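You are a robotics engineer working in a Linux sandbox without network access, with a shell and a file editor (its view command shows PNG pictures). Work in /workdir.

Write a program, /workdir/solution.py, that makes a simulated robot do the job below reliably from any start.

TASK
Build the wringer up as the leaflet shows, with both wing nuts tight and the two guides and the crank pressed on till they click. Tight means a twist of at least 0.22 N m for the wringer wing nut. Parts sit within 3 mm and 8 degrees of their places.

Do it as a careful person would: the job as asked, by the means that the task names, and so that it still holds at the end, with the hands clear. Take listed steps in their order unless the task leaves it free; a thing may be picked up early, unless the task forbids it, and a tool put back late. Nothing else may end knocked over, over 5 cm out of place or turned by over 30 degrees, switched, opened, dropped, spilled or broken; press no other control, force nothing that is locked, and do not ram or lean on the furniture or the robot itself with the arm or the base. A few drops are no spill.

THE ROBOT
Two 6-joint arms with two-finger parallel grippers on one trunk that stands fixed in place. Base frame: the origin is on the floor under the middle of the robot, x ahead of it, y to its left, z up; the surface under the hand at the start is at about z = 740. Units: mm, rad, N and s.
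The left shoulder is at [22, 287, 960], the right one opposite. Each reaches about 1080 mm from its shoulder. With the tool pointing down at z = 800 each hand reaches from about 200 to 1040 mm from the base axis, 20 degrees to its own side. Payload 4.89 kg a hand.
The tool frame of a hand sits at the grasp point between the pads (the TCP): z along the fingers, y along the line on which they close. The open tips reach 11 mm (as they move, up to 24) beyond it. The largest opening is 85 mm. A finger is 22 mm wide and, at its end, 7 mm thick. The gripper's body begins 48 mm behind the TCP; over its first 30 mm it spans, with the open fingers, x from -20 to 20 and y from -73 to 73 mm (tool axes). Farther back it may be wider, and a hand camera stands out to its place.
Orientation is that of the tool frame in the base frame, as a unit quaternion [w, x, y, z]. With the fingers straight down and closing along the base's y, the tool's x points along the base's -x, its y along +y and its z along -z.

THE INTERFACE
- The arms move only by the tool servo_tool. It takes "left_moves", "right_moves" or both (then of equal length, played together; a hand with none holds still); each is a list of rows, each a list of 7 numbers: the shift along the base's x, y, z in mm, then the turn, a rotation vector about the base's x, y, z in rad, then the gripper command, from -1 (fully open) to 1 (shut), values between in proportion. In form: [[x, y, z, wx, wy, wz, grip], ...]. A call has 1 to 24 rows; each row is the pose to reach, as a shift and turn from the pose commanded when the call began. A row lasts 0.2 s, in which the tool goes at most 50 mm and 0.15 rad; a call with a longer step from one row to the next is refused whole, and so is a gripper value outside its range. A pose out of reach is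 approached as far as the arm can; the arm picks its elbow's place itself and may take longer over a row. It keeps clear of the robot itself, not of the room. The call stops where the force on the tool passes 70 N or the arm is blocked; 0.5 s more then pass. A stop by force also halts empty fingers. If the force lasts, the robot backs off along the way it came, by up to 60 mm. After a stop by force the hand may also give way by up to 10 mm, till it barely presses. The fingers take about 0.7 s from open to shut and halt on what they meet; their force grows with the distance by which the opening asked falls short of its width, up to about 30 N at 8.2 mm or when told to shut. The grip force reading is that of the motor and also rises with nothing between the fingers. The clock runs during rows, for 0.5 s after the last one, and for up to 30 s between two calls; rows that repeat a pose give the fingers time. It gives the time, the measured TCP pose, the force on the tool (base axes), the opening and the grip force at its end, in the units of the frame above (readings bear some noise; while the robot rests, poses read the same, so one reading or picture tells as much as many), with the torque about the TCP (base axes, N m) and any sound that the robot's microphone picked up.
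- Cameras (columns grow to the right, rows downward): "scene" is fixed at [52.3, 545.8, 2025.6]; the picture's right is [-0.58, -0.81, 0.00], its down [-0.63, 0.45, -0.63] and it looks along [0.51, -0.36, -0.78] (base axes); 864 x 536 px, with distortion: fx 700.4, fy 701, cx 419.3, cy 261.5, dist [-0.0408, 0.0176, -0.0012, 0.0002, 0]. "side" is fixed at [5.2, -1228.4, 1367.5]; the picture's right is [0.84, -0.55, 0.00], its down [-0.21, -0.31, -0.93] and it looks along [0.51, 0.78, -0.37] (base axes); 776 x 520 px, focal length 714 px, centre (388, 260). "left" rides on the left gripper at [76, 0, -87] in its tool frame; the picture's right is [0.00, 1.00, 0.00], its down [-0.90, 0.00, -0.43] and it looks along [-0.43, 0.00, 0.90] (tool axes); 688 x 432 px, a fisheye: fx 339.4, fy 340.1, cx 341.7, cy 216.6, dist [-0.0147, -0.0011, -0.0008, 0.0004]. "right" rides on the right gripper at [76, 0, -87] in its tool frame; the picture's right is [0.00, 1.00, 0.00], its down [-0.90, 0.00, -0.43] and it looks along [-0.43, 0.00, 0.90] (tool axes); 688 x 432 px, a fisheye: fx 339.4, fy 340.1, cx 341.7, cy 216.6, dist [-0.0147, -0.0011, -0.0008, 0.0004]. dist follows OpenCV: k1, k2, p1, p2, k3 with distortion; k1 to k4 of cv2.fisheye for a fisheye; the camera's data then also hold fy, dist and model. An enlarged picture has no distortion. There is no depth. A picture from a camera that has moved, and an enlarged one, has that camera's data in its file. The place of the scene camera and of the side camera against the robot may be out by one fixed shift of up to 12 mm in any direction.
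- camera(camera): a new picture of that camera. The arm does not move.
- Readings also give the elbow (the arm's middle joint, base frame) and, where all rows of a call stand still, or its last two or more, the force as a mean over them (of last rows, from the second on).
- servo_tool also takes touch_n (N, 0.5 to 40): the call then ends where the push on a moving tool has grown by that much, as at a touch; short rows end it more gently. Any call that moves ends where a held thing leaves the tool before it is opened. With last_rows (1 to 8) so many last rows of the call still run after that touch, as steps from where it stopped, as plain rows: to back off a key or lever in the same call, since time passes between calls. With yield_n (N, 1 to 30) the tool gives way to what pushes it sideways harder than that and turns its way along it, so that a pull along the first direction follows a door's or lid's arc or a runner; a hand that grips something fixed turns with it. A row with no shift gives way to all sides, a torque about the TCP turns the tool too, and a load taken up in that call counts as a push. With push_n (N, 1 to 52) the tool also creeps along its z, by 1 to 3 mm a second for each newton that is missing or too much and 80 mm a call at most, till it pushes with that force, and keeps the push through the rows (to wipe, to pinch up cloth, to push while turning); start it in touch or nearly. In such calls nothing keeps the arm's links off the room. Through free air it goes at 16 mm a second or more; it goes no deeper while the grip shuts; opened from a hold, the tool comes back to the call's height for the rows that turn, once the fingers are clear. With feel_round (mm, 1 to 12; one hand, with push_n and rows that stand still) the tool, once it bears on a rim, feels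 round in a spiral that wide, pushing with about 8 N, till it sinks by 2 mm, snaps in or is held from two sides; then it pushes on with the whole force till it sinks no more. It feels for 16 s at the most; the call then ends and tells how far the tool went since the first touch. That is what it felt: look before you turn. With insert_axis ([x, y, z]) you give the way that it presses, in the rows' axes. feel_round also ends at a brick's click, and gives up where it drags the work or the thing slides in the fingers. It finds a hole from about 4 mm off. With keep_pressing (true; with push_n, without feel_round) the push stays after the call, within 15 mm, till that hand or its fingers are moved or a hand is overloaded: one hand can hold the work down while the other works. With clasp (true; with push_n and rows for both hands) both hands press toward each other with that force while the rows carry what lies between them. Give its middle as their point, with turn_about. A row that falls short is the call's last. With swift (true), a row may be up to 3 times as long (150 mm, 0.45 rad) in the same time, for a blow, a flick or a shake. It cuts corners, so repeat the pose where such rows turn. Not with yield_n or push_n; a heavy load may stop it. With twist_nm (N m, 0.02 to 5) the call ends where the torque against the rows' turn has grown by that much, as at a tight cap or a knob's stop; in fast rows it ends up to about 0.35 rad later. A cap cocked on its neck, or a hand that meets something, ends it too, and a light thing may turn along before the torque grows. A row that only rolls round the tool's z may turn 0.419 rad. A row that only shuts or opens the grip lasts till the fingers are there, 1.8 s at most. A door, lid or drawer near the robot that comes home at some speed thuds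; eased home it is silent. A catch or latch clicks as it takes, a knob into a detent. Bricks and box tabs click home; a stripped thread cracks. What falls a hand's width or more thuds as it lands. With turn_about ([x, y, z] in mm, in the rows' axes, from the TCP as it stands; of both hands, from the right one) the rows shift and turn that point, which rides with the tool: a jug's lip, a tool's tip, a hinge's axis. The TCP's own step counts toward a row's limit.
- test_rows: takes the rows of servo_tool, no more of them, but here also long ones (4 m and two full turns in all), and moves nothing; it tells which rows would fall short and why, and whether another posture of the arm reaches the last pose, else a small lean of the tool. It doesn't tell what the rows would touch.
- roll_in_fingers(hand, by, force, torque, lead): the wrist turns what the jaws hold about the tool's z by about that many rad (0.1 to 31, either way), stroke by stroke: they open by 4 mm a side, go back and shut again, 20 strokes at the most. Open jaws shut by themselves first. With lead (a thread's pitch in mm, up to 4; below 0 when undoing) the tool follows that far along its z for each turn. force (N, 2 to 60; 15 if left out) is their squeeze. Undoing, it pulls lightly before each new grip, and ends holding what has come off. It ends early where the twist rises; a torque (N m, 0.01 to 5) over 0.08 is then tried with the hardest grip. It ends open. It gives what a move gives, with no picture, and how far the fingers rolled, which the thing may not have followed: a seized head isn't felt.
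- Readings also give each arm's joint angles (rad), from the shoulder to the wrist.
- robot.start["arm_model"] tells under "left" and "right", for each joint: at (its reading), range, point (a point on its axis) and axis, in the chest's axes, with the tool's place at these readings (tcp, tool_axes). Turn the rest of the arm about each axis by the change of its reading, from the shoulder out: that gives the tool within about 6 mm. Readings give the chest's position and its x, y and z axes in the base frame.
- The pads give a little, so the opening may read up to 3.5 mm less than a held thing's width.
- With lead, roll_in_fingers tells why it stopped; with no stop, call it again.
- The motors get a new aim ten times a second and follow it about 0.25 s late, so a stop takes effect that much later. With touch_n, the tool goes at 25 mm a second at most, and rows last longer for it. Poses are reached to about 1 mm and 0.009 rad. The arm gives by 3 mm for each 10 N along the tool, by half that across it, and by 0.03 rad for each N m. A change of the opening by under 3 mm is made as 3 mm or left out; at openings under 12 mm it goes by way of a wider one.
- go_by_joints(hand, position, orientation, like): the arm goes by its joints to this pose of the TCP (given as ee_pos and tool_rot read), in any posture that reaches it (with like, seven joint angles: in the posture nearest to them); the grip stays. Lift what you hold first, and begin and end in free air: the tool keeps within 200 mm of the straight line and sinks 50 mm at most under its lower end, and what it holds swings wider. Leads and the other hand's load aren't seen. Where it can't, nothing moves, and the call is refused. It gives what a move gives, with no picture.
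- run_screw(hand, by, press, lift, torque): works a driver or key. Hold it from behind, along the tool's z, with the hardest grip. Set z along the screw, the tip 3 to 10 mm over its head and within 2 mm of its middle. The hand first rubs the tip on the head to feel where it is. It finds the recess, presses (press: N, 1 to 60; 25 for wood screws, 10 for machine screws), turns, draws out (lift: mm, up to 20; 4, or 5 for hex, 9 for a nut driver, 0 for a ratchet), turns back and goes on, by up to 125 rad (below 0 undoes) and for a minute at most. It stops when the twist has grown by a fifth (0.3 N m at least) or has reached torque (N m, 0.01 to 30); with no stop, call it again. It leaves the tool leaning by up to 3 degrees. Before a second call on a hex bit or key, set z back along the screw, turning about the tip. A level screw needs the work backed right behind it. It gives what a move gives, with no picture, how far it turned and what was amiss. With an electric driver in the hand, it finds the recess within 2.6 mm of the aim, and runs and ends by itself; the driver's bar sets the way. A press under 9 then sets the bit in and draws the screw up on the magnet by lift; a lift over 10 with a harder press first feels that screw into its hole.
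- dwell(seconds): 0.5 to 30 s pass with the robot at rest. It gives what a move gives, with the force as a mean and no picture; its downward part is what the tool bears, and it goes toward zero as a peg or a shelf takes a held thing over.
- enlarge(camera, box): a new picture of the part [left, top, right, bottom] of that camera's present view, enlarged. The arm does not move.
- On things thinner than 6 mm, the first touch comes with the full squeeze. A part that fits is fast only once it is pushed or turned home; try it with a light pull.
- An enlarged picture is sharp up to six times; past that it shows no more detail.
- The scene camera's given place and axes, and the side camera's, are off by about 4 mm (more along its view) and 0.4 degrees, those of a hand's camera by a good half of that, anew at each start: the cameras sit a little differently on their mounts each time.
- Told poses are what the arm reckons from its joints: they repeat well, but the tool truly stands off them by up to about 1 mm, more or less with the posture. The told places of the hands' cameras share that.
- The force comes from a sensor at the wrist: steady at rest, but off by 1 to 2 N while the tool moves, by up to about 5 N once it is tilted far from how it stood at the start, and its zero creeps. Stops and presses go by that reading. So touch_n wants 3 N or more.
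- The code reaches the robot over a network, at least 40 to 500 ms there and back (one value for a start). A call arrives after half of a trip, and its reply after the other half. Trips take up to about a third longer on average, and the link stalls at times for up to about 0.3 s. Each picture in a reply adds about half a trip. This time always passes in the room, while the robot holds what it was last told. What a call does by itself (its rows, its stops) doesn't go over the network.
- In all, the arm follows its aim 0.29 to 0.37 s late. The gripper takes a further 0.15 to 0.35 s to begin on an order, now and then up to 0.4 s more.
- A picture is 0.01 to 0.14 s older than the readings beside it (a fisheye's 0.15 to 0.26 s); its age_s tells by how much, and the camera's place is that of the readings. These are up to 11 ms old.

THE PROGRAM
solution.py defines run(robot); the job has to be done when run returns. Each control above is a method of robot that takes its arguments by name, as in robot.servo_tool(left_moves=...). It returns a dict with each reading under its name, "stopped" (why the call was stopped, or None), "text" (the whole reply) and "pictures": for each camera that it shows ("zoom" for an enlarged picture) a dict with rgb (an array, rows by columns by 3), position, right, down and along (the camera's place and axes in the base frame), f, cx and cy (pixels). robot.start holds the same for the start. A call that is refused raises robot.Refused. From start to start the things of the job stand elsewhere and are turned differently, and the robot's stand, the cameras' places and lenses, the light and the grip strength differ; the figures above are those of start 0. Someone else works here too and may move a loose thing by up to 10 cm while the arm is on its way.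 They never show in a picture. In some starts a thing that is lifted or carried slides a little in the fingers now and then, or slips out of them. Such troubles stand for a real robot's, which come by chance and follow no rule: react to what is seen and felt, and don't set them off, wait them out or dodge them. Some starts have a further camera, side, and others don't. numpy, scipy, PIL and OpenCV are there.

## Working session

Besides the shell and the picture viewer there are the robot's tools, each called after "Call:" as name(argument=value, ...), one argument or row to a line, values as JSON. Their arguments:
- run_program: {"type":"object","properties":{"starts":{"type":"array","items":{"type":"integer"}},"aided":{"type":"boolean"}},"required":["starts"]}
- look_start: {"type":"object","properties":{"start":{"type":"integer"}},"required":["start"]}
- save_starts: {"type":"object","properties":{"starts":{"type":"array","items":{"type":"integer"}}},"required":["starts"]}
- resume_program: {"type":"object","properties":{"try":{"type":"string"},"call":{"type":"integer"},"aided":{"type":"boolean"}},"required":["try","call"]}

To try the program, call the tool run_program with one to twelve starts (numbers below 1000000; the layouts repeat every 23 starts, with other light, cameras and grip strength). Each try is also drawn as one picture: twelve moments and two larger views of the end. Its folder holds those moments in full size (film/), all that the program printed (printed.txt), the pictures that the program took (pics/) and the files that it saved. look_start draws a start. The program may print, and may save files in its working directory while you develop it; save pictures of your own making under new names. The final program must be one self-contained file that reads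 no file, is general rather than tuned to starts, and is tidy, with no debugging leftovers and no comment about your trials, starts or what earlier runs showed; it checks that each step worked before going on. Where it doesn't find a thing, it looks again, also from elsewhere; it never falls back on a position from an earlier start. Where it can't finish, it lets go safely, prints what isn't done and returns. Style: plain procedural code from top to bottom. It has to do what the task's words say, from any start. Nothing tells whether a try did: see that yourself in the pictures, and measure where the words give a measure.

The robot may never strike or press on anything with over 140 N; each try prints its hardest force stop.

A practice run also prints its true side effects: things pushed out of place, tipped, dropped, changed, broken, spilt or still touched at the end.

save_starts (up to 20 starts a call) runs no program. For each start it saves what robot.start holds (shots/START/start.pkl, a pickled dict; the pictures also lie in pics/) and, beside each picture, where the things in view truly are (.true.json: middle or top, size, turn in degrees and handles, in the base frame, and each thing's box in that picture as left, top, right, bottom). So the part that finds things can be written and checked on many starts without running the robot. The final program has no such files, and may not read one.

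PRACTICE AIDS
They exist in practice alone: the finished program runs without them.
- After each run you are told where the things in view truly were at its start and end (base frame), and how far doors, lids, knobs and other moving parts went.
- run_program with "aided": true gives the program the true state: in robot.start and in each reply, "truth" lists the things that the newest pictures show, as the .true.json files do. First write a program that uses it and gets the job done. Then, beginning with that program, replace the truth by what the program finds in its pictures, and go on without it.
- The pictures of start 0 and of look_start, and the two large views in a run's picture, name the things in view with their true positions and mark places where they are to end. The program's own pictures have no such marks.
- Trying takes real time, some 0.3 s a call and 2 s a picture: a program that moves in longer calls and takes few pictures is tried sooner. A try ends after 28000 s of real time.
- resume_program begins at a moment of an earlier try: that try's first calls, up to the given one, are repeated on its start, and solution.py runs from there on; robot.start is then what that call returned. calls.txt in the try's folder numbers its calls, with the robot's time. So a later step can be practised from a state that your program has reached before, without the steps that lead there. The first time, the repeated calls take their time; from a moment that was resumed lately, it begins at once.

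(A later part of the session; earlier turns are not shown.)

```bash
cd /workdir; cat dev/src/01_head.py dev/src/02_shapes.py
```

```text
dev/pp.py RUN_START 'calls' cols w = montage of a plain run's pictures
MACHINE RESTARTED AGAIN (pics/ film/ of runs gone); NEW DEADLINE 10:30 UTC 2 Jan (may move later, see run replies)
039_20: slipped nut landed where a lying guide was; guide then on the floor. 039_162: crank slipped before its seat, stayed STANDING ON ITS HANDLE (unknown rest); in_seat false positive; press met nothing 27x
PLAN 15:00: (1) risk-aware carrying route (not over frame / lying guides / near edge); (2) generic any-pose recognition + rescue; (3) press that meets nothing = part absent
src: lane()/carrying_line()/fall_harm() added to 05_moves (FRAME_HARM const temporary); DRAW=1 python3 dry.py N draws carry paths to pics/m1.png
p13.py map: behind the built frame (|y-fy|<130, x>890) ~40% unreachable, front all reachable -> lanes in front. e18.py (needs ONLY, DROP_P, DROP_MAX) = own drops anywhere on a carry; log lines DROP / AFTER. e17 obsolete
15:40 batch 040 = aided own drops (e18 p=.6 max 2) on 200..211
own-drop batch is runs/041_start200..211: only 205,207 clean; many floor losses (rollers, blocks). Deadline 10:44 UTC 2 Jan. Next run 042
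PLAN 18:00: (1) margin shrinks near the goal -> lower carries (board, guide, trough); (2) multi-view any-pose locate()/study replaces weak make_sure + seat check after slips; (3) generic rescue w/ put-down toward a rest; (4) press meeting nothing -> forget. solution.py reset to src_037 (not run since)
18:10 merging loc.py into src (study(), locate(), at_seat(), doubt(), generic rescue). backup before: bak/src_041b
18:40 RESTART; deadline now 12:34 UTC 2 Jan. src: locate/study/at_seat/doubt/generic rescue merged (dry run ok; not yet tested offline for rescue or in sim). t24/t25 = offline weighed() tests
"""Builds the hand wringer in the order of its leaflet.

The hand cameras find every part by matching its shape to the pictures. A part is picked up,
put down and taken anew until it lies well in a hand that reaches its place, and is then
fitted by sight and by touch. Lengths are in mm; a pose is a 4 x 4 matrix.
"""
import re
from functools import lru_cache
from itertools import product, takewhile
from types import SimpleNamespace as Record

import cv2
import numpy as np
from numpy.linalg import inv, norm
from scipy.ndimage import maximum_filter1d
from scipy.spatial import ConvexHull
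from scipy.spatial.transform import Rotation


# ---------------------------------------------------------------- poses

def pose(axes, origin=(0, 0, 0)):
    T = np.eye(4)
    T[:3, :3], T[:3, 3] = axes, origin
    return T


def shift(x=0, y=0, z=0):
    return pose(np.eye(3), (x, y, z))


def turn(axis, degrees):
    i, j = {"x": (1, 2), "y": (2, 0), "z": (0, 1)}[axis]
    T = np.eye(4)
    T[i, i] = T[j, j] = np.cos(np.radians(degrees))
    T[j, i] = np.sin(np.radians(degrees))
    T[i, j] = -T[j, i]
    return T


def motion(v):
    """The pose for a shift v[:3] and a rotation vector v[3:]."""
    return pose(cv2.Rodrigues(np.array(v[3:6], float))[0], v[:3])


def nudged(T, v):
    """T shifted, and turned about its own origin, along the outer axes."""
    return pose(motion(v)[:3, :3] @ T[:3, :3], T[:3, 3] + v[:3])


def between(A, B):
    """The nudge that takes A to B."""
    return np.r_[B[:3, 3] - A[:3, 3], Rotation.from_matrix(B[:3, :3] @ A[:3, :3].T).as_rotvec()]


def remoteness(A, B):
    """How far two poses are apart, for points some 100 mm from their origins."""
    return norm(between(A, B) * (1, 1, 1, 100, 100, 100))


def apply(T, points):
    return np.asarray(points, float) @ T[:3, :3].T + T[:3, 3]


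def across(v, axis):
    """The part of a vector that lies across the axis."""
    return v - axis * (v @ axis)


def unit(v):
    return v / (norm(v, axis=-1, keepdims=True) + 1e-12)


# ---------------------------------------------------------------- shapes

TABLE, GREEN, WOOD, BROWN, BLACK, BRASS, STEEL, RED, CREAM, SHINY = range(10)
SIDES = (1, -1)

# The frame's axes: origin on the table between the uprights, x away from the feed board,
# y along the rollers and away from the crank.
BASE_TOP, SLOT_FLOOR, POST_TOP, STUD_TOP = 12, 81, 203.5, 225.5
UPRIGHT_Y, STUD_X = 119, 23
PIN_X, PIN_Y, PIN_FOOT, PIN_TOP = -56, 85, 98.7, 123
AXLE_Z, AXLE_END = 95, 160


def box(x0, x1, y0, y1, z0, z1, bevel=0):
    lo, hi = np.minimum([x0, y0, z0], [x1, y1, z1]), np.maximum([x0, y0, z0], [x1, y1, z1])
    signs = np.array(list(product(SIDES, repeat=3)))
    return np.vstack([(lo + hi) / 2 + signs * ((hi - lo) / 2 - bevel * (1 - e)) for e in np.eye(3)])


def lathe(profile, x=0, y=0):
    """A round body along z, from pairs of radius and height."""
    a = np.arange(28) * 2 * np.pi / 28
    return np.vstack([np.c_[x + r * np.cos(a), y + r * np.sin(a), z + 0 * a] for r, z in profile])


def shape(*bodies):
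    """A shape of convex bodies (colour, corners), with points strewn along their edges and within them.

    Shiny bodies mirror what is round them, so they aren't looked for in pictures.
    """
    corners = np.vstack([points for _, points in bodies])
    lo, hi = corners.min(0), corners.max(0)
    spacing = np.clip(norm(hi - lo) / 70, 1, 3)
    planes, hulls, rows = [], [], []
    for k, (colour, points) in enumerate(bodies):
        hull = ConvexHull(points)
        planes.append(np.unique(hull.equations.round(5), axis=0))
        hulls.append(points[hull.vertices])
        for i, neighbours in enumerate(hull.neighbors):
            for j in neighbours[neighbours > i]:
                n1, n2 = hull.equations[[i, j], :3]
                if n1 @ n2 < 0.99999:
                    a, b = points[np.intersect1d(hull.simplices[i], hull.simplices[j])]
                    count = max(1, int(norm(b - a) / spacing))
                    rows += [np.r_[a + (b - a) * (m + 0.5) / count, unit(b - a), n1, n2, colour, k]
                             for m in range(count)]
    rows = np.array(rows)
    for k, p in enumerate(planes):
        rows = rows[(rows[:, 13] == k) | ((rows[:, :3] @ p[:, :3].T + p[:, 3]).max(1) > 0.05)]
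    grid = lo + (hi - lo) * np.array(list(product(np.linspace(0.05, 0.95, 10), repeat=3)))
    within = [((grid @ p[:, :3].T + p[:, 3]).max(1) < -0.5) & (colour != SHINY) for p, (colour, _) in zip(planes, bodies)]
    sparse = rows[np.unique(rows[:, :3] // (3 * spacing), axis=0, return_index=True)[1], :3]
    return Record(planes=planes, hulls=hulls, colours=[colour for colour, _ in bodies],
                  bounds=[(hull.min(0), hull.max(0)) for hull in hulls], balls=np.c_[sparse, np.zeros(len(sparse))],
                  corners=np.vstack(hulls), extent=(lo, hi), middle=(lo + hi) / 2, radius=norm(hi - lo) / 2,
                  points=rows[:, :3], along=rows[:, 3:6], face1=rows[:, 6:9], face2=rows[:, 9:12],
                  colour=rows[:, 12].astype(int), inner=[grid[mask] for mask in within])


def frame_shape():
    bodies = [(GREEN, box(-74.8, 59.4, -144.5, 144.5, 0, BASE_TOP, 2.55))]
    for s in SIDES:
        y0, y1 = s * UPRIGHT_Y - 10.9, s * UPRIGHT_Y + 10.9
        foot = np.vstack([box(-47.7, 47.7, y0, y1, 11, 11), box(-31, 31, y0, y1, SLOT_FLOOR, SLOT_FLOOR)])
        bodies += [(GREEN, box(k * 15.15, k * 30.85, y0, y1, SLOT_FLOOR - 1, POST_TOP, 0.5)) for k in SIDES]
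        bodies += [
            (GREEN, foot),
            (GREEN, lathe([(8, BASE_TOP), (8, PIN_FOOT)], PIN_X, s * PIN_Y)),
            (STEEL, lathe([(4, PIN_FOOT), (4, PIN_TOP - 1), (3, PIN_TOP)], PIN_X, s * PIN_Y)),
            (STEEL, lathe([(3, POST_TOP), (3, STUD_TOP - 1), (2, STUD_TOP)], -s * STUD_X, s * UPRIGHT_Y))]
    return shape(*bodies)


def flanges(colour, height):
    return [(colour, box(k * 11.8, k * 15.68, s * 14.2, s * 21.33, 0, height)) for k in SIDES for s in SIDES]


def roller_shape(colour, end):
    return shape((colour, lathe([(19, -102), (20, -101), (20, 101), (19, 102)])),
                 (STEEL, lathe([(5, -133), (6, -132), (6, -102)])),
                 (STEEL, lathe([(6, 102), (6, end - 1), (5, end)])))


def wing(side):
    outline = [(7, 2.5), (11.6, 3.6), (16.8, 10.4), (16.8, 15.4), (13.8, 18.8), (10.6, 17.8), (6.5, 9.7)]
    return BRASS, np.array([[side * x, y, z] for x, z in outline for y in (-1.6, 1.6)])


def trough_corners(*heights):
    outline = [(89.8, 22.2), (89.1, 24.7), (87.3, 26.5), (84.8, 27.2)]
    return np.array([[k * x, s * y, z] for x, y in outline for k in SIDES for s in SIDES for z in heights])


SHAPES = {
    "frame": frame_shape(),
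    "trough": shape((SHINY, trough_corners(0, 21.8)), (STEEL, trough_corners(22, 23.8))),
    "axle block": shape((BROWN, box(-15.68, 15.68, -14.2, 14.2, 0, 7)), *flanges(BROWN, 57),
                        *[(BROWN, box(-15.68, 15.68, s * 7, s * 14.2, 7, 57)) for s in SIDES]),
    "cream roller": roller_shape(CREAM, AXLE_END),
    "red roller": roller_shape(RED, 133),
    "pressure block": shape((WOOD, box(-15.68, 15.68, -14.2, 14.2, 0, 29.4)), *flanges(WOOD, 29.4),
                            (SHINY, lathe([(5, 29.4), (5, 39), (3.5, 41.1)]))),
    "spring": shape((BLACK, lathe([(8.45, 0.6), (9.45, 1.8), (9.45, 30.5), (8.45, 31.7)]))),
    "yoke": shape((GREEN, box(-107.2, 107.2, -14.4, 14.4, 0, 12, 0.5)),
                  *[(GREEN, box(s * 107.2, s * 130.9, -33.9, 33.9, 0, 12, 0.5)) for s in SIDES]),
    "wing nut": shape((BRASS, lathe([(7.8, 0), (7.3, 9.5)])), wing(1), wing(-1)),
    "wings": shape((BRASS, lathe([(11.6, 3.6), (16.8, 10.4), (16.8, 15.4), (13.8, 18.8)]))),
    "feed board": shape((WOOD, box(-103, 103, -21, 21, 0, 12, 0.5))),
    "guide": shape((BLACK, lathe([(10.8, 0), (10.8, 13.1), (8.25, 20)])),
                   (BLACK, lathe([(8.25, 20), (8.05, 25)])),
                   (BLACK, lathe([(8.05, 25), (9.45, 30), (9.75, 31.8), (8.5, 32.8)]))),
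    "crank": shape((GREEN, lathe([(11.85, 0), (11.85, 24), (10.4, 26)])),
                   (GREEN, box(0, 72.2, -6.85, 6.85, 17.45, 24.8)),
                   (BROWN, lathe([(5.5, 24.8), (8.8, 32), (12.2, 68.2), (8.4, 78.9), (6.4, 79.9)], 64.9))),
    "leaflet": shape((STEEL, apply(turn("y", 30), box(0, 3, -211, 211, 0, 301)))),
    "rack": shape((WOOD, box(-61, 61, -139, 139, 0, 4)),
                  *[(WOOD, box(x - 6.6, x + 6.6, s * 107, s * 122, 4, 36)) for x in (-50.4, -23.6, 23.6, 50.4) for s in SIDES]),
    "pad": shape((BLACK, np.array([[s * x, y, z] for s in SIDES for y in (0.05, 6.7) for x, z in
                                   [(11, -38), (11, -5.3), (10.65, -3.5), (9.6, -1.95), (8.1, -0.9), (6.25, -0.55)]]))),
    "finger": shape((BLACK, np.vstack([box(-7.5, 7.5, 7, 11.5, -30, -4), box(-9, 9, 7, 15, -50, -38)])),
                    (BLACK, np.vstack([box(-20, 20, 1, 32, -55, -40), box(-20, 20, -12, 40, -75, -75)]))),
    "palm": shape((BLACK, box(-22, 22, -40, 40, -90, -54))),
}


def thing(kind, T, views=()):
    """A thing at a pose. One that is in none of its rests keeps the pictures that show how it lies.

    Its trust tells how much the pose counts against what a later picture suggests.
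    """
    return Record(kind=kind, pose=T, views=list(views), trust=-0.15 if kind == "wing nut" else 0.08,
                  sure=True, fitted=False, judged=False, needs_room=False)


def middle(item):
    return apply(item.pose, SHAPES[item.kind].middle)


def small(item):
    return SHAPES[item.kind].radius < 45


def apart(kind, A, B):
    """How far the corners of a part at A lie from those at B, at the most."""
    return norm(apply(A, SHAPES[kind].corners) - apply(B, SHAPES[kind].corners), axis=1).max()


def tip(opening):
    """How far the finger tips reach beyond the TCP."""
    return np.sqrt(57.5 ** 2 - (opening / 2 - 5.7) ** 2) - 33


def finger_poses(opening):
    return [turn("z", a) @ shift(0, opening / 2, tip(opening)) for a in (0, 180)]


def rests(kind, *ways):
    """The ways in which a thing lies on the table: (pose, yaws that look different, how unlikely)."""
    form, found = SHAPES[kind], []
    for T, span, doubt in ways:
        x, y, _ = apply(T, form.middle)
        T = shift(-x, -y, T[2, 3] - apply(T, form.corners)[:, 2].min()) @ T
        found.append((T, np.arange(-span / 2, span / 2, 4 if form.radius > 80 else 10), doubt))
    return found


UPRIGHT, DOWN, ON_SIDE, HANDLE_UP = np.eye(4), turn("y", 180), turn("x", 90), turn("y", 16.1)
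RESTS = {kind: rests(kind, *ways) for kind, ways in {
    "frame": [(UPRIGHT, 96, 0)],
    "leaflet": [(UPRIGHT, 96, 0)],
    "trough": [(UPRIGHT, 180, 0)],
    "axle block": [(UPRIGHT, 180, 0), (ON_SIDE, 360, 0.05), (turn("y", 90), 360, 0.05), (turn("x", 180), 180, 0.08)],
    "cream roller": [(ON_SIDE, 360, 0.01), (shift(z=6) @ ON_SIDE, 360, 0)],
    "red roller": [(ON_SIDE, 180, 0.01), (shift(z=6) @ ON_SIDE, 180, 0)],
    "pressure block": [(UPRIGHT, 180, 0), (ON_SIDE, 360, 0.05), (turn("y", 90), 360, 0.05),
                       (turn("x", 146.7), 360, 0.08), (turn("y", 136), 360, 0.08)],
    "spring": [(UPRIGHT, 1, 0), (ON_SIDE, 180, 0.05)],
    "yoke": [(UPRIGHT, 180, 0)],
    "wing nut": [(UPRIGHT, 180, 0), (ON_SIDE, 360, 0.03), *[(ON_SIDE @ turn("z", s * 19), 360, 0.06) for s in SIDES],
                 (turn("x", 121), 360, 0.06)],
    "feed board": [(UPRIGHT, 180, 0)],
    "guide": [(UPRIGHT, 1, 0), (turn("x", 93.5), 360, 0), (turn("x", 180), 1, 0.05)],
    "crank": [(turn("y", 1.7) @ turn("x", s * 85.7), 360, 0) for s in SIDES] + [(HANDLE_UP, 360, 0.01)],
}.items()}
ROUND = [turn("z", a) for a in range(0, 360, 15)]
SYMMETRIES = {kind: [UPRIGHT, turn("z", 180)] for kind in RESTS} | {
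    "cream roller": ROUND, "red roller": ROUND + [T @ DOWN for T in ROUND], "guide": ROUND,
    "spring": ROUND + [T @ shift(z=31.5) @ DOWN for T in ROUND], "crank": [UPRIGHT]}

# How far a thing may be off a guess, in shifts and turns, if it rests on the table, sits in its seat, or neither.
ON_TABLE, SEATED, ANYHOW = (8, 8, 0.02, 0.0003, 0.0003, 0.2), (1, 1, 2, 0.01, 0.01, 0.01), (8, 8, 8, 0.2, 0.2, 0.2)

world = Record()


def nearest_alike(kind, T, near):
    """Of the poses in which a part is as at T, the one nearest to another."""
    T = min(T @ SYMMETRIES[kind], key=lambda S: apart(kind, S, near))
    return T @ turn("z", np.degrees(between(UPRIGHT, inv(T) @ near)[5])) if len(SYMMETRIES[kind]) > 2 else T


def settled(kind, T):
    """For each of a part's rests, the nearest pose to T in which it lies so, and how unlikely that is."""
    found = []
    for rest, _, doubt in RESTS[kind]:
        S = max(T @ SYMMETRIES[kind], key=lambda S: S[2, :3] @ rest[2, :3])
        up = S[:3, :3] @ rest[2, :3]
        tipping = motion([0, 0, 0, *unit(np.cross(up, (0, 0, 1))) * np.arccos(up[2].clip(-1, 1))])
        x, y, _ = apply(S, SHAPES[kind].middle) - apply(tipping @ pose(S[:3, :3]), SHAPES[kind].middle)
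        found.append((shift(x, y, world.table_z + rest[2, 3]) @ tipping @ pose(S[:3, :3]) @ inv(S) @ T, doubt))
    return sorted(found, key=lambda entry: norm(between(T, entry[0])[3:]))
```

```bash
cd /workdir; cat dev/src/07_plan.py
```

```text
# ---------------------------------------------------------------- holds, and the way to a good one

def holds(rest, yaw, width, points, depth, tilts, fits=False, cost=0.0, skew=32):
    """Holds on a part that lies as in rest.

    The jaws close along y turned by yaw; the fingers lean by each tilt and reach that deep below
    each point. With fits, the part can be fitted from these holds. Shutting jaws turn a part
    straight that lies askew by up to skew degrees.
    """
    found = []
    for point, tilt, flip in product(points, {s * t for t in tilts for s in SIDES}, (0, 180)):
        lean = np.sin(np.radians(tilt))
        tool = (shift(*point) @ inv(rest) @ turn("z", yaw) @ shift(8.8 * lean, 0, 11 * abs(lean) - depth)
                @ turn("y", -tilt) @ turn("z", flip) @ DOWN @ shift(z=-tip(width)))
        found.append(Record(tool=tool, standing=tool, width=width, fits=fits, skew=skew,
                            cost=cost + norm(np.subtract(point, points[0])) / 50 + (tilt / 60) ** 2))
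    return found


LEANS = (0, 7, 15, 22, 30, 38, 45, 53)
WING_SPAN, HUB_HEIGHT, HUB_RADIUS = 33.6, 9.5, 7.8


def block_holds(top, depth, peg=0):
    return (holds(UPRIGHT, 90, 31.4, [(0, y, top) for y in (0, -11, 11)], depth, (0, 5, 10, 15, 20), True)
            + holds(UPRIGHT, 90, 31.4, [(0, y, top) for y in (0, -11, 11)], 24, LEANS, cost=0.2)
            + holds(UPRIGHT, 0, 42.7, [(x, 0, top) for x in (-10, 10)], 26, LEANS, cost=0.5, skew=0)
            + holds(ON_SIDE, 90, 31.4, [(0, 21.3, top - 12)], 24, LEANS[::2], cost=0.5)
            + holds(turn("y", 90), 0, 42.7, [(-15.7, 0, top - 14)], 22, LEANS[::2], cost=0.7, skew=8)
            + holds(turn("y", 90), 90, top + peg, [(-15.7, 0, (top + peg) / 2)], 26, LEANS[::2], cost=1, skew=0))


def bar_holds(width):
    return (holds(UPRIGHT, 0, width, [(x, 0, 12) for x in (0, -20, 20)], 10.5, LEANS, True)
            + holds(UPRIGHT, 0, width, [(x, 0, 12) for x in (-40, 40)], 10.5, LEANS, True, cost=3))


def hub_holds():
    """Holds on the edge of a lying nut's hub, clear of its wings.

    To stand the nut up, the hand tips it till its foot touches the table beside the lower finger.
    """
    found = []
    for tilt, flip in product([0] + [s * t for t in LEANS[2:] for s in SIDES], (0, 180)):
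        tool = (shift(7 * np.sign(tilt), 2.9, HUB_HEIGHT / 2) @ inv(ON_SIDE) @ turn("z", flip) @ DOWN
                @ shift(z=-tip(HUB_HEIGHT)))
        tipped = shift(0, -HUB_RADIUS, 4) @ turn("x", 35) @ shift(y=HUB_RADIUS)
        found.append(Record(tool=turn("z", tilt) @ tool, standing=turn("z", tilt) @ tipped @ tool,
                            width=HUB_HEIGHT, fits=False, skew=16, cost=bool(tilt) + (tilt / 90) ** 2))
    return found


ROLLER_HOLDS = holds(ON_SIDE, 90, 40, [(0, 0, z) for z in (0, -15, 15)], 11, (0, 10, 20, 30, 40), True, skew=0)
HOLDS = {
    "trough": holds(UPRIGHT, 0, 55, [(x, 0, 24) for x in (0, -18, 18)], 19, (0, 7, 14, 21, 30, 45), True),
    "axle block": block_holds(57, 12),
    "cream roller": ROLLER_HOLDS,
    "red roller": ROLLER_HOLDS,
    "pressure block": block_holds(29.4, 11, 11.7),
    "spring": (holds(UPRIGHT, 0, 19, [(0, 0, 31)], 13, (0, 7, 14, 21), True)
               + holds(UPRIGHT, 0, 19, [(0, 0, 31), (0, 0, 36)], 21, LEANS, cost=0.2)
               + holds(ON_SIDE, 90, 19, [(0, 0, 16)], 8, LEANS, cost=0.5)),
    "yoke": bar_holds(30),
    "wing nut": (holds(UPRIGHT, 90, WING_SPAN, [(0, 0, 13)], 9, (0,), True, skew=0)
                 + holds(ON_SIDE, 90, WING_SPAN, [(0, 0, 13)], 6.5, LEANS[3:], skew=0)
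                 + holds(ON_SIDE, 90, WING_SPAN, [(0, 0, 13)], 6.5, LEANS[:3], cost=1.5, skew=0)
                 + holds(turn("x", 121), 90, WING_SPAN, [(0, 0, 12)], 4, LEANS, cost=1, skew=0)
                 + hub_holds()),
    "feed board": bar_holds(42),
    "guide": (holds(UPRIGHT, 0, 21.8, [(0, 0, 33)], 27, (20, 27, 34), True)
              + holds(turn("x", 93.5), 90, 21.8, [(0, 0, 13.5)], 8.7, LEANS)
              + holds(turn("x", 93.5), 0, 33, [(0, 0, 16.4)], 8.3, LEANS, cost=0.6, skew=8)),
    "crank": (holds(HANDLE_UP, 0, 23.8, [(0, 0, 15)], 11, (20, 27, 34, 41), True)
              + holds(ON_SIDE, 0, 7.4, [(36, 0, 21.1)], 9, LEANS, cost=0.3)
              + holds(inv(ON_SIDE), 0, 7.4, [(36, 0, 21.1)], 9, LEANS, cost=0.3)
              + holds(ON_SIDE, 90, 24, [(65, 0, 62)], 9, LEANS, cost=1)
              + holds(inv(ON_SIDE), 90, 24, [(65, 0, 62)], 9, LEANS, cost=1)),
}
HOLDS = {kind: [hold for hold in options
                if gaps(placed_balls(hold.tool, hand_balls(round(hold.width) + 4)), [thing(kind, UPRIGHT)]).min() > 0.7]
         for kind, options in HOLDS.items()}

JAW_PLAY = 10

# Ways to come at a part: how far askew, how much wider than the hold the jaws open, and the cost.
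APPROACHES = [(0, JAW_PLAY, 0), (0, 5.5, 3)] + [(s * a, 6 + 0.7 * a, 2.5 + a / 8) for a in (8, 16, 24, 32) for s in SIDES]


def tightness(room, least):
    return np.inf if room < least else 2 * max(0, 1 - (room - least) / 10) ** 2 + 6 * max(0, 1 - (room - least) / 3) ** 2


def tool_poses(kind, T, putting=False):
    """The tool's poses that take a part at T, or put it there, by symmetry and hold."""
    return (T @ SYMMETRIES[kind])[:, None] @ [hold.standing if putting and T[2, 2] > 0.99 else hold.tool for hold in HOLDS[kind]]


def reach_costs(kind, tools):
    """How awkward such poses are, by arm, symmetry and hold."""
    widths, costs = np.array([(hold.width, hold.cost) for hold in HOLDS[kind]]).T
    rise = tools[..., 2, :]
    lowest = rise[..., 3] + tip(widths) * rise[..., 2] - 11 * abs(rise[..., 0]) - (widths / 2 + 12) * abs(rise[..., 1])
    costs = np.where(lowest > world.table_z, costs + 4 * rise[..., 1] ** 2, np.inf)
    return costs + [strain(arm, tools.reshape(-1, 4, 4)).reshape(costs.shape) for arm in world.arms]


def table_cost(arm, tool, opening, things, load=None):
    """How tight it is for the hand to come down to the table in this pose, and to rise with the load."""
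    balls = arm_balls(arm, tool, opening)
    if (balls[:, 2] - 1.15 * balls[:, 3]).min() < world.table_z or gaps(balls, things, 2).min() < 1.5:
        return np.inf
    way = way_off(arm, tool, OVER_ALL, load)
    return tightness(min(room_along(arm, way[:2], opening, things), room_along(arm, way[2:], opening, things, load)), 1.5)


def grasps(item):
    """The tool's poses on a part as it lies, for each approach in turn, and their reach costs."""
    square, tools, costs = tool_poses(item.kind, item.pose), [], []
    pivots = square[..., :3, 3] + 17 * square[..., :3, 2]
    for skew, _, cost in APPROACHES:
        tools.append(turn("z", skew) @ square)
        tools[-1][..., :3, 3] += pivots - apply(turn("z", skew), pivots)
        costs.append(reach_costs(item.kind, tools[-1]) + [cost if abs(skew) <= hold.skew else np.inf for hold in HOLDS[item.kind]])
    return np.concatenate(tools), np.concatenate(costs, axis=1)


def approach(item, index):
    return APPROACHES[index // len(SYMMETRIES[item.kind])]


def mistrust(tool):
    """A cost for a tool pose that has been tried more than once for the present job."""
    return 4 * max(0, sum(norm((tool - T) * (100, 100, 100, 1)) < 30 for T in world.tried) - 1)


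def grasp_cost(arm, item, tool, hold, index, things):
    """How tight it is to take the part with one of its grasps."""
    skew, play, _ = approach(item, index)
    load = Record(kind=item.kind, grip=inv(hold.tool))
    cost = table_cost(arm, tool, hold.width + play, things, load) + mistrust(tool)
    if skew and cost < np.inf:
        turned = placed_balls(tool @ load.grip, SHAPES[item.kind].balls)
        if hold.width + play > 85 or room_along(arm, [tool], hold.width + play, [item]) < 1.5 or gaps(turned, things).min() < 0:
            return np.inf
    return cost


def access(item, things):
    """The cost of the easiest grasp on a part."""
    tools, costs = grasps(item)
    best = np.inf
    for a, s, h in zip(*np.unravel_index(costs.argsort(axis=None), costs.shape)):
        if costs[a, s, h] >= best - 0.5:
            break
        best = min(best, costs[a, s, h] + grasp_cost(world.arms[a], item, tools[s, h], HOLDS[item.kind][h], s, things))
    return best


def standoff(job, T):
    """How far a part at T is out of its seat."""
    return (T[:3, 3] - job.seat[:3, 3]) @ job.out


def clear_of(job):
    """How far out of its seat a part is free of the frame."""
    return job.entry + (35 if job.kind == "spring" else 10)


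def seat_cost(arm, job, tool, hold, things):
    """How tight it is to bring a part with this hold to where it is let go."""
    load = Record(kind=job.kind, grip=inv(hold.tool))
    length = clear_of(job) - standoff(job, tool @ load.grip)
    way = [shift(*job.out * d) @ tool for d in np.linspace(0, length, int(length / 15) + 2)]
    cost = strain(arm, way[-1]) + tightness(room_along(arm, way, hold.width + 6, things), 0.5)
    if cost < np.inf:
        cost += tightness(room_along(arm, way_up(arm, way[-1], OVER_ALL, load), hold.width, things, load), 3)
    return cost


def free_spots(item, things):
    """Free spots of the table for a part, each with a cost for being out of the way, near the edge or beyond the frame."""
    (x0, y0), (x1, y1) = world.table
    grid = np.array([(x, y, world.table_z + 5, 0) for x in np.arange(x0 + 70, (x0 + x1) / 2 + 40, 20)
                     for y in np.arange(y0 + 90, y1 - 90, 20)])
    grid = grid[gaps(grid, [other for other in things if other.needs_room], 300) > 110 + SHAPES[item.kind].radius]
    merit = gaps(grid, things, 110) - 0.2 * abs(grid[:, 0] - x0 - 190) - 0.04 * abs(grid[:, 1] - world.frame.pose[1, 3])
    found = []
    for _ in range(12):
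        spot = grid[merit.argmax()]
        merit[norm(grid - spot, axis=1) < 110] = -np.inf
        detour = norm(spot[:2] - middle(item)[:2]) + abs(spot[1] - world.frame.pose[1, 3])
        edge = min(spot[0] - x0, spot[1] - y0, y1 - spot[1], 190)
        beyond = gaps(rod(middle(item), spot[:3], 10), [world.frame]).min() < 0
        found.append((spot[:2], detour / 400 + (190 - edge) / 50 + 1.5 * beyond))
    return found


def stages(item, things):
    """Poses in which a part may be put down, each with the cost of its spot and for being cramped."""
    form, found = SHAPES[item.kind], []
    for (spot, cost), (rest, yaws, doubt) in product(free_spots(item, things), RESTS[item.kind][:1 if "roller" in item.kind else None]):
        for yaw in yaws[::4 if form.radius > 80 else 2] if doubt < 0.06 else ():
            T = shift(*spot, world.table_z + 2.5) @ turn("z", yaw) @ rest
            balls = placed_balls(T, form.balls)
            if balls[:, 0].min() > world.table[0, 0] + 15 and (room := gaps(balls, things, 70).min()) > 10:
                found.append((T, cost + 2 + 3 * (1 - room / 70) ** 2 + 100 * doubt))
    return found


def cheapest_chain(links, tolls, seated, early):
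    """The cheapest way from place 0 to a seated one, as (arm, place, hold) for each taking and letting go.

    links holds the costs by arm, place and hold. With early, the first leg may not end at the seat.
    """
    onward = np.where(seated, tolls, np.inf)
    for _ in range(4):
        held = (links + onward[:, None]).min(1, keepdims=True)
        onward = np.where(seated, tolls, tolls + (links + held).min((0, 2)))
    chain, place, totals = [], 0, []
    while not seated[place]:
        sums = links[:, place, None] + links + np.where(seated & (early and not chain), np.inf, onward)[:, None]
        if sums.min() == np.inf:
            return [], np.inf
        a, goal, h = np.unravel_index(sums.argmin(), sums.shape)
        chain, place, totals = chain + [(a, place, h), (a, goal, h)], goal, totals + [sums.min()]
    return chain, totals[0]


def plan(item, job, early=False):
    """The first of the easiest series of picks that gets the part to its seat, or None.

    Gives the arm, the hold, the tool's pose on the part and the jaws' opening, the pose to bring
    the part to, whether that is at the seat, and the cost of the whole series.
    """
    things, options = besides(item), HOLDS[item.kind]
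    places = job.releases + stages(item, things)
    tools, costs = ([entry] for entry in grasps(item))
    tools += [tool_poses(item.kind, T, True) for T, _ in places]
    costs += [reach_costs(item.kind, poses) for poses in tools[1:]]
    seated = np.array([0 < n <= len(job.releases) for n in range(len(tools))])
    tolls = np.array([np.inf] + [toll for _, toll in places])
    links, checked = np.stack([cost.min(1) for cost in costs], axis=1), set()
    links[:, seated[:, None] & [not hold.fits for hold in options]] = np.inf
    while True:
        chain, total = cheapest_chain(links, tolls, seated, early)
        chain = [(a, n, costs[n][a, :, h].argmin(), h) for a, n, h in chain]
        if checked >= set(chain):
            break
        for a, n, s, h in sorted(set(chain) - checked, key=lambda link: link[1]):
            arm, tool, hold = world.arms[a], tools[n][s, h], options[h]
            if n == 0:
                extra = grasp_cost(arm, item, tool, hold, s, things)
            elif seated[n]:
                extra = seat_cost(arm, job, tool, hold, built_before(job) if early else things)
            else:
                extra = table_cost(arm, tool, hold.width + JAW_PLAY, things, Record(kind=item.kind, grip=inv(hold.tool)))
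            checked.add((a, n, s, h))
            costs[n][a, s, h] += extra
            links[a, n, h] = costs[n][a, :, h].min()
            if extra > 0:
                break
    if not chain:
        return None
    (a, _, s, h), (_, n, t, _) = chain[:2]
    skew, play, _ = approach(item, s)
    if (skew or item.views) and seated[n] and "roller" not in item.kind:
        return plan(item, job, True)
    return Record(arm=world.arms[a], hold=options[h], grasp=inv(item.pose) @ tools[0][s, h],
                  opening=options[h].width + play, goal=tools[n][t, h] @ inv(options[h].tool),
                  last=seated[n], rough=False, cost=total)


# Tool poses with the finger tips about the origin, from all sides and at several heights, and their costs.
ROUGH_GRASPS = [(shift(z=height) @ turn("z", heading) @ turn("y", tilt) @ turn("x", sway) @ DOWN @ shift(z=4 - tip(20)),
                 height / 6 + (tilt / 45) ** 2 + (sway / 20) ** 2)
                for heading, tilt, sway, height in product(range(0, 360, 18), range(-51, 52, 17), (-25, 0, 25), (-2, 2, 7, 14))]


def rough_grasps(item):
    """Tool poses that take a part as it comes, round its middle or along its length: poses, widths and costs."""
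    form = SHAPES[item.kind]
    body, edges = apply(item.pose, np.vstack(form.inner)), apply(item.pose, form.points[::3])
    ahead = np.linalg.svd(body - body.mean(0), full_matrices=False)[2][0]
    found = []
    for offset in (0,) if small(item) else (0, -25, 25):
        point = body[np.argsort(norm(body - body.mean(0) - offset * ahead, axis=1))[:len(body) // (1 if small(item) else 8)]].mean(0)
        about = shift(*point) @ turn("z", np.degrees(np.arctan2(ahead[1], ahead[0])))
        for T, cost in ROUGH_GRASPS:
            x, y, z = apply(inv(about @ T), np.vstack([body, edges])).T
            gripped = (abs(x) < 10) & (z < tip(20) - 1) & (z > -20)
            if gripped[:len(body)].mean() > 0.1 * min(1, 25 / form.radius):
                y = y[(abs(x) < 12) & (z < tip(20) + 2) | small(item)]
                found.append((about @ T @ shift(y=(y.min() + y.max()) / 2), np.ptp(y), cost + np.ptp(y) / 8 + abs(offset) / 20))
    return map(np.array, zip(*found))


def landings(item, things):
    """Poses on free spots of the table from which a part settles by itself, the best first."""
    form, found = SHAPES[item.kind], []
    tipping = between(item.pose, settled(item.kind, item.pose)[0][0])[3:]
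    for angle, (spot, _) in product((0.6, 0.35, 0), sorted(free_spots(item, things), key=lambda entry: entry[1])):
        T = nudged(item.pose, np.r_[0, 0, 0, unit(tipping) * min(angle, norm(tipping))])
        T = shift(*spot - apply(T, form.middle)[:2], world.table_z + 2.5 - apply(T, form.corners)[:, 2].min()) @ T
        if over_table(apply(T, form.corners)).all() and gaps(placed_balls(T, form.balls), things).min() > 20:
            found.append(T)
    return found


def plan_rescue(item):
    """How a part, however it lies, is taken as it comes and put where it can settle, or None."""
    things, best = besides(item), Record(cost=np.inf)
    if min(gap(thing(item.kind, shift(z=z) @ item.pose), things) for z in range(15, OVER_ALL, 10)) < -4 and not small(item):
        return None
    goals, (tools, widths, costs) = landings(item, things), rough_grasps(item)
    costs = np.array([strain(arm, tools) + costs for arm in world.arms])
    for a, g in zip(*np.unravel_index(costs.argsort(axis=None), costs.shape)):
        if costs[a, g] >= best.cost - 0.5:
            break
        arm, tool, opening = world.arms[a], tools[g], min(85, widths[g] + 14)
        cost = costs[a, g] + mistrust(tool) + table_cost(arm, tool, opening, things)
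        if (cost < best.cost and table_cost(arm, tool, widths[g] / 2, things) < np.inf
                and room_along(arm, way_off(arm, tool, OVER_ALL)[:4], opening, [item]) > 1.5):
            grasp = inv(item.pose) @ tool
            for goal in goals:
                if strain(arm, goal @ grasp) < np.inf and table_cost(arm, goal @ grasp, opening, things) < np.inf:
                    best = Record(arm=arm, hold=Record(tool=grasp, standing=grasp, width=widths[g]), grasp=grasp,
                                  opening=opening, goal=goal, last=False, rough=True, cost=cost)
                    break
    return best if best.cost < np.inf else None


def built_before(job):
    """The fixed things, and the parts that are in their seats when this job's turn comes."""
    earlier = takewhile(lambda other: other is not job, world.jobs)
    return [item for item in world.things if item.kind not in HOLDS] + [thing(other.kind, other.seat) for other in earlier]


def shoved(item, point, stroke):
    """The poses that a part passes when a point of it is pushed over the table."""
    form, poses = SHAPES[item.kind], [item.pose]
    point, step = apply(inv(item.pose), point), stroke / 6
    for _ in range(6):
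        centre = apply(poses[-1], form.middle)
        lever = (apply(poses[-1], point) - centre) * (1, 1, 0)
        spin = np.cross(lever, step) / (form.radius ** 2 / 3 + lever @ lever)
        poses.append(shift(*centre + step - np.cross(spin, lever)) @ motion([0, 0, 0, *spin]) @ shift(*-centre) @ poses[-1])
    return poses


@lru_cache(maxsize=None)
def pushers(opening):
    """Tool poses with a finger's tip closely over the origin, and the whole hand over its level."""
    found = []
    for heading, tilt, roll in product(range(0, 360, 20), (3, 6, 9, 13, 18, 25, 35, 45, 55), range(0, 360, 30)):
        T = turn("z", heading) @ turn("y", tilt) @ turn("z", roll) @ DOWN @ shift(0, opening / 2, -tip(opening))
        balls = placed_balls(T, hand_balls(opening))
        height = 2 - (balls[:, 2] - balls[:, 3]).min()
        if height - 9 * abs(T[2, 0]) < 9:
            found.append(shift(z=height) @ T)
    return np.array(found)


def shoving_pose(item, point, stroke, things, limit):
    """How a finger best pushes a point of the part by the stroke: cost, arm, opening and first pose."""
    options, floor = [], max(world.table_z, apply(item.pose, SHAPES[item.kind].corners)[:, 2].min())
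    for arm, opening in product(world.arms, (0, 85)):
        poses = shift(*point[:2], floor) @ pushers(opening)
        costs = np.maximum(strain(arm, poses), strain(arm, shift(*stroke) @ poses)) + 4 + 4 * poses[:, 2, 2] + opening / 85
        options += [(cost, arm, opening, T) for cost, T in zip(costs, poses)]
    best = (limit, None, None, None)
    for cost, arm, opening, T in sorted(options, key=lambda option: option[0]):
        if cost >= best[0] - 0.5:
            break
        if gaps(arm_balls(arm, T, opening), things, 1).min() > 0:
            while (room := gaps(placed_balls(T, hand_balls(opening)), [item]).min()) < 3:
                T, cost = shift(*unit(stroke) * (room - 4)) @ T, cost + (4 - room) / 8
            cost += mistrust(T)
            for tool in (shift(*stroke * share) @ T for share in (0, 1, 0.5)):
                cost += table_cost(arm, tool, opening, things) / 2 if max(cost, strain(arm, tool)) < best[0] else np.inf
            best = min(best, (cost, arm, opening, T), key=lambda option: option[0])
    return best


def strokes(item, lengths):
    """Pushes after which the part can be taken, the best first: cost, point, stroke."""
    things, form, options = besides(item), SHAPES[item.kind], []
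    rim = apply(item.pose, form.points) - middle(item)
    room = min(2, gaps(placed_balls(item.pose, form.balls), things).min() - 1)
    for angle, share, length in product(range(0, 360, 30), (0, -0.7, 0.7) if form.radius > 50 else (0,), lengths):
        ahead, aside = turn("z", angle)[:3, :2].T
        line = np.interp(share, (-1, 1), ((rim @ aside).min(), (rim @ aside).max()))
        point = middle(item) + (rim[abs(rim @ aside - line) < 5] @ ahead).min() * ahead + line * aside
        poses = shoved(item, point, length * ahead)
        swept = np.vstack([placed_balls(T, form.balls) for T in poses])
        if over_table(swept).all() and gaps(swept, things).min() > room:
            options.append((access(thing(item.kind, poses[-1]), things) + length / 80, point, (length + 4) * ahead))
    return sorted((option for option in options if option[0] < np.inf), key=lambda option: option[0])


def plan_shove(item):
    """The push with a finger after which the part is easiest to take, or None."""
    best = Record(cost=np.inf)
    for cost, point, stroke in strokes(item, (25, 50, 80)):
        if cost < best.cost:
            extra, arm, opening, start = shoving_pose(item, point, stroke, besides(item), best.cost - cost)
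            if arm:
                best = Record(cost=cost + extra, arm=arm, opening=opening, grasp=inv(item.pose) @ start, stroke=stroke)
    return best if best.cost < np.inf else None


# Poses in which the feed board pushes along x at the origin: with its side, or with its lowered end.
BLADES = ([shift(-21, s * 80) @ turn("z", 90) for s in SIDES]
          + [turn("y", -slope) @ shift(103, 0, 6) @ turn("x", flip) @ shift(z=-6) for slope in (60, 75, 90) for flip in (0, 180)])


def plan_rake(item, board):
    """How the board pushes a part that no finger gets at: the first step with the board, and the stroke."""
    others = [other for other in besides(item) if other is not board]
    for (_, point, stroke), blade in product(strokes(item, (60, 120, 180, 260)), BLADES):
        start = shift(*point[:2], world.table_z + 3) @ turn("z", np.degrees(np.arctan2(stroke[1], stroke[0]))) @ blade
        while gaps(placed_balls(item.pose, SHAPES[item.kind].balls), [thing(board.kind, start)]).min() < 6:
            start = shift(*-unit(stroke)) @ start
        poses = [shift(*stroke * share) @ start for share in np.linspace(0, 1, 13)]
        if (sum(reach_costs(board.kind, tool_poses(board.kind, T)) for T in poses[::6]).min() < np.inf
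                and gaps(np.vstack([placed_balls(T, SHAPES[board.kind].balls) for T in poses]), others).min() > 4):
            job = Record(kind=board.kind, seat=poses[-1], out=-unit(stroke), entry=norm(stroke) - 10, releases=[(poses[-1], 0)])
            if step := plan(board, job):
                return step, stroke
    return None, None


def list_jobs():
    """The leaflet's steps: each part's seat, the way out of it, how far out it begins to engage,
    and the poses in which the hand may let go of it."""
    def job(kind, seat, entry, releases=((UPRIGHT, 0),), out=(0, 0, 1)):
        seat = world.frame.pose @ seat
        return Record(kind=kind, seat=seat, entry=entry, part=None, arm=None, doubts=0, done=False,
                      out=world.frame.pose[:3, :3] @ out,
                      releases=[(seat @ T, cost) for T, cost in releases])

    along = turn("z", 90)
    fork_top, red_z, yoke_top = SLOT_FLOOR + 57, AXLE_Z + 40, POST_TOP + 12
    return [
        job("trough", shift(z=BASE_TOP) @ along, 6),
        *[job("axle block", shift(0, s * UPRIGHT_Y, SLOT_FLOOR) @ along, POST_TOP - SLOT_FLOOR,
              [(shift(z=z), z / 12) for z in (0, 6, 12, 20, 30)]) for s in SIDES],
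        job("cream roller", shift(z=AXLE_Z) @ ON_SIDE, fork_top + 20 - AXLE_Z),
        job("red roller", shift(z=red_z) @ ON_SIDE, fork_top + 20 - red_z),
        *[job("pressure block", shift(0, s * UPRIGHT_Y, red_z + 6) @ along, POST_TOP - red_z - 6) for s in SIDES],
        *[job("spring", shift(0, s * UPRIGHT_Y, red_z + 35.4), 11.7, [(shift(z=z), z / 12) for z in (0, 4)])
          for s in SIDES],
        job("yoke", shift(z=POST_TOP) @ along, STUD_TOP - POST_TOP),
        *[job("wing nut", shift(-s * STUD_X, s * UPRIGHT_Y, yoke_top), STUD_TOP - yoke_top,
              [(shift(z=8) @ turn("y", -lean) @ turn("z", a), lean / 3) for a in range(0, 180, 30) for lean in (0, 1.5, 3, 4.5)])
          for s in SIDES],
        job("feed board", shift(PIN_X, 0, PIN_FOOT) @ along, PIN_TOP - PIN_FOOT,
            [(shift(z=21) @ turn("x", -a), a / 5) for a in (12, 14, 16, 18)]),
        *[job("guide", shift(PIN_X, s * PIN_Y, PIN_FOOT + 12), PIN_TOP - PIN_FOOT - 12, [(shift(z=1), 0)])
          for s in SIDES],
        job("crank", shift(0, 14 - AXLE_END, AXLE_Z) @ ON_SIDE @ turn("z", -90), 14, out=(0, -1, 0))]
```

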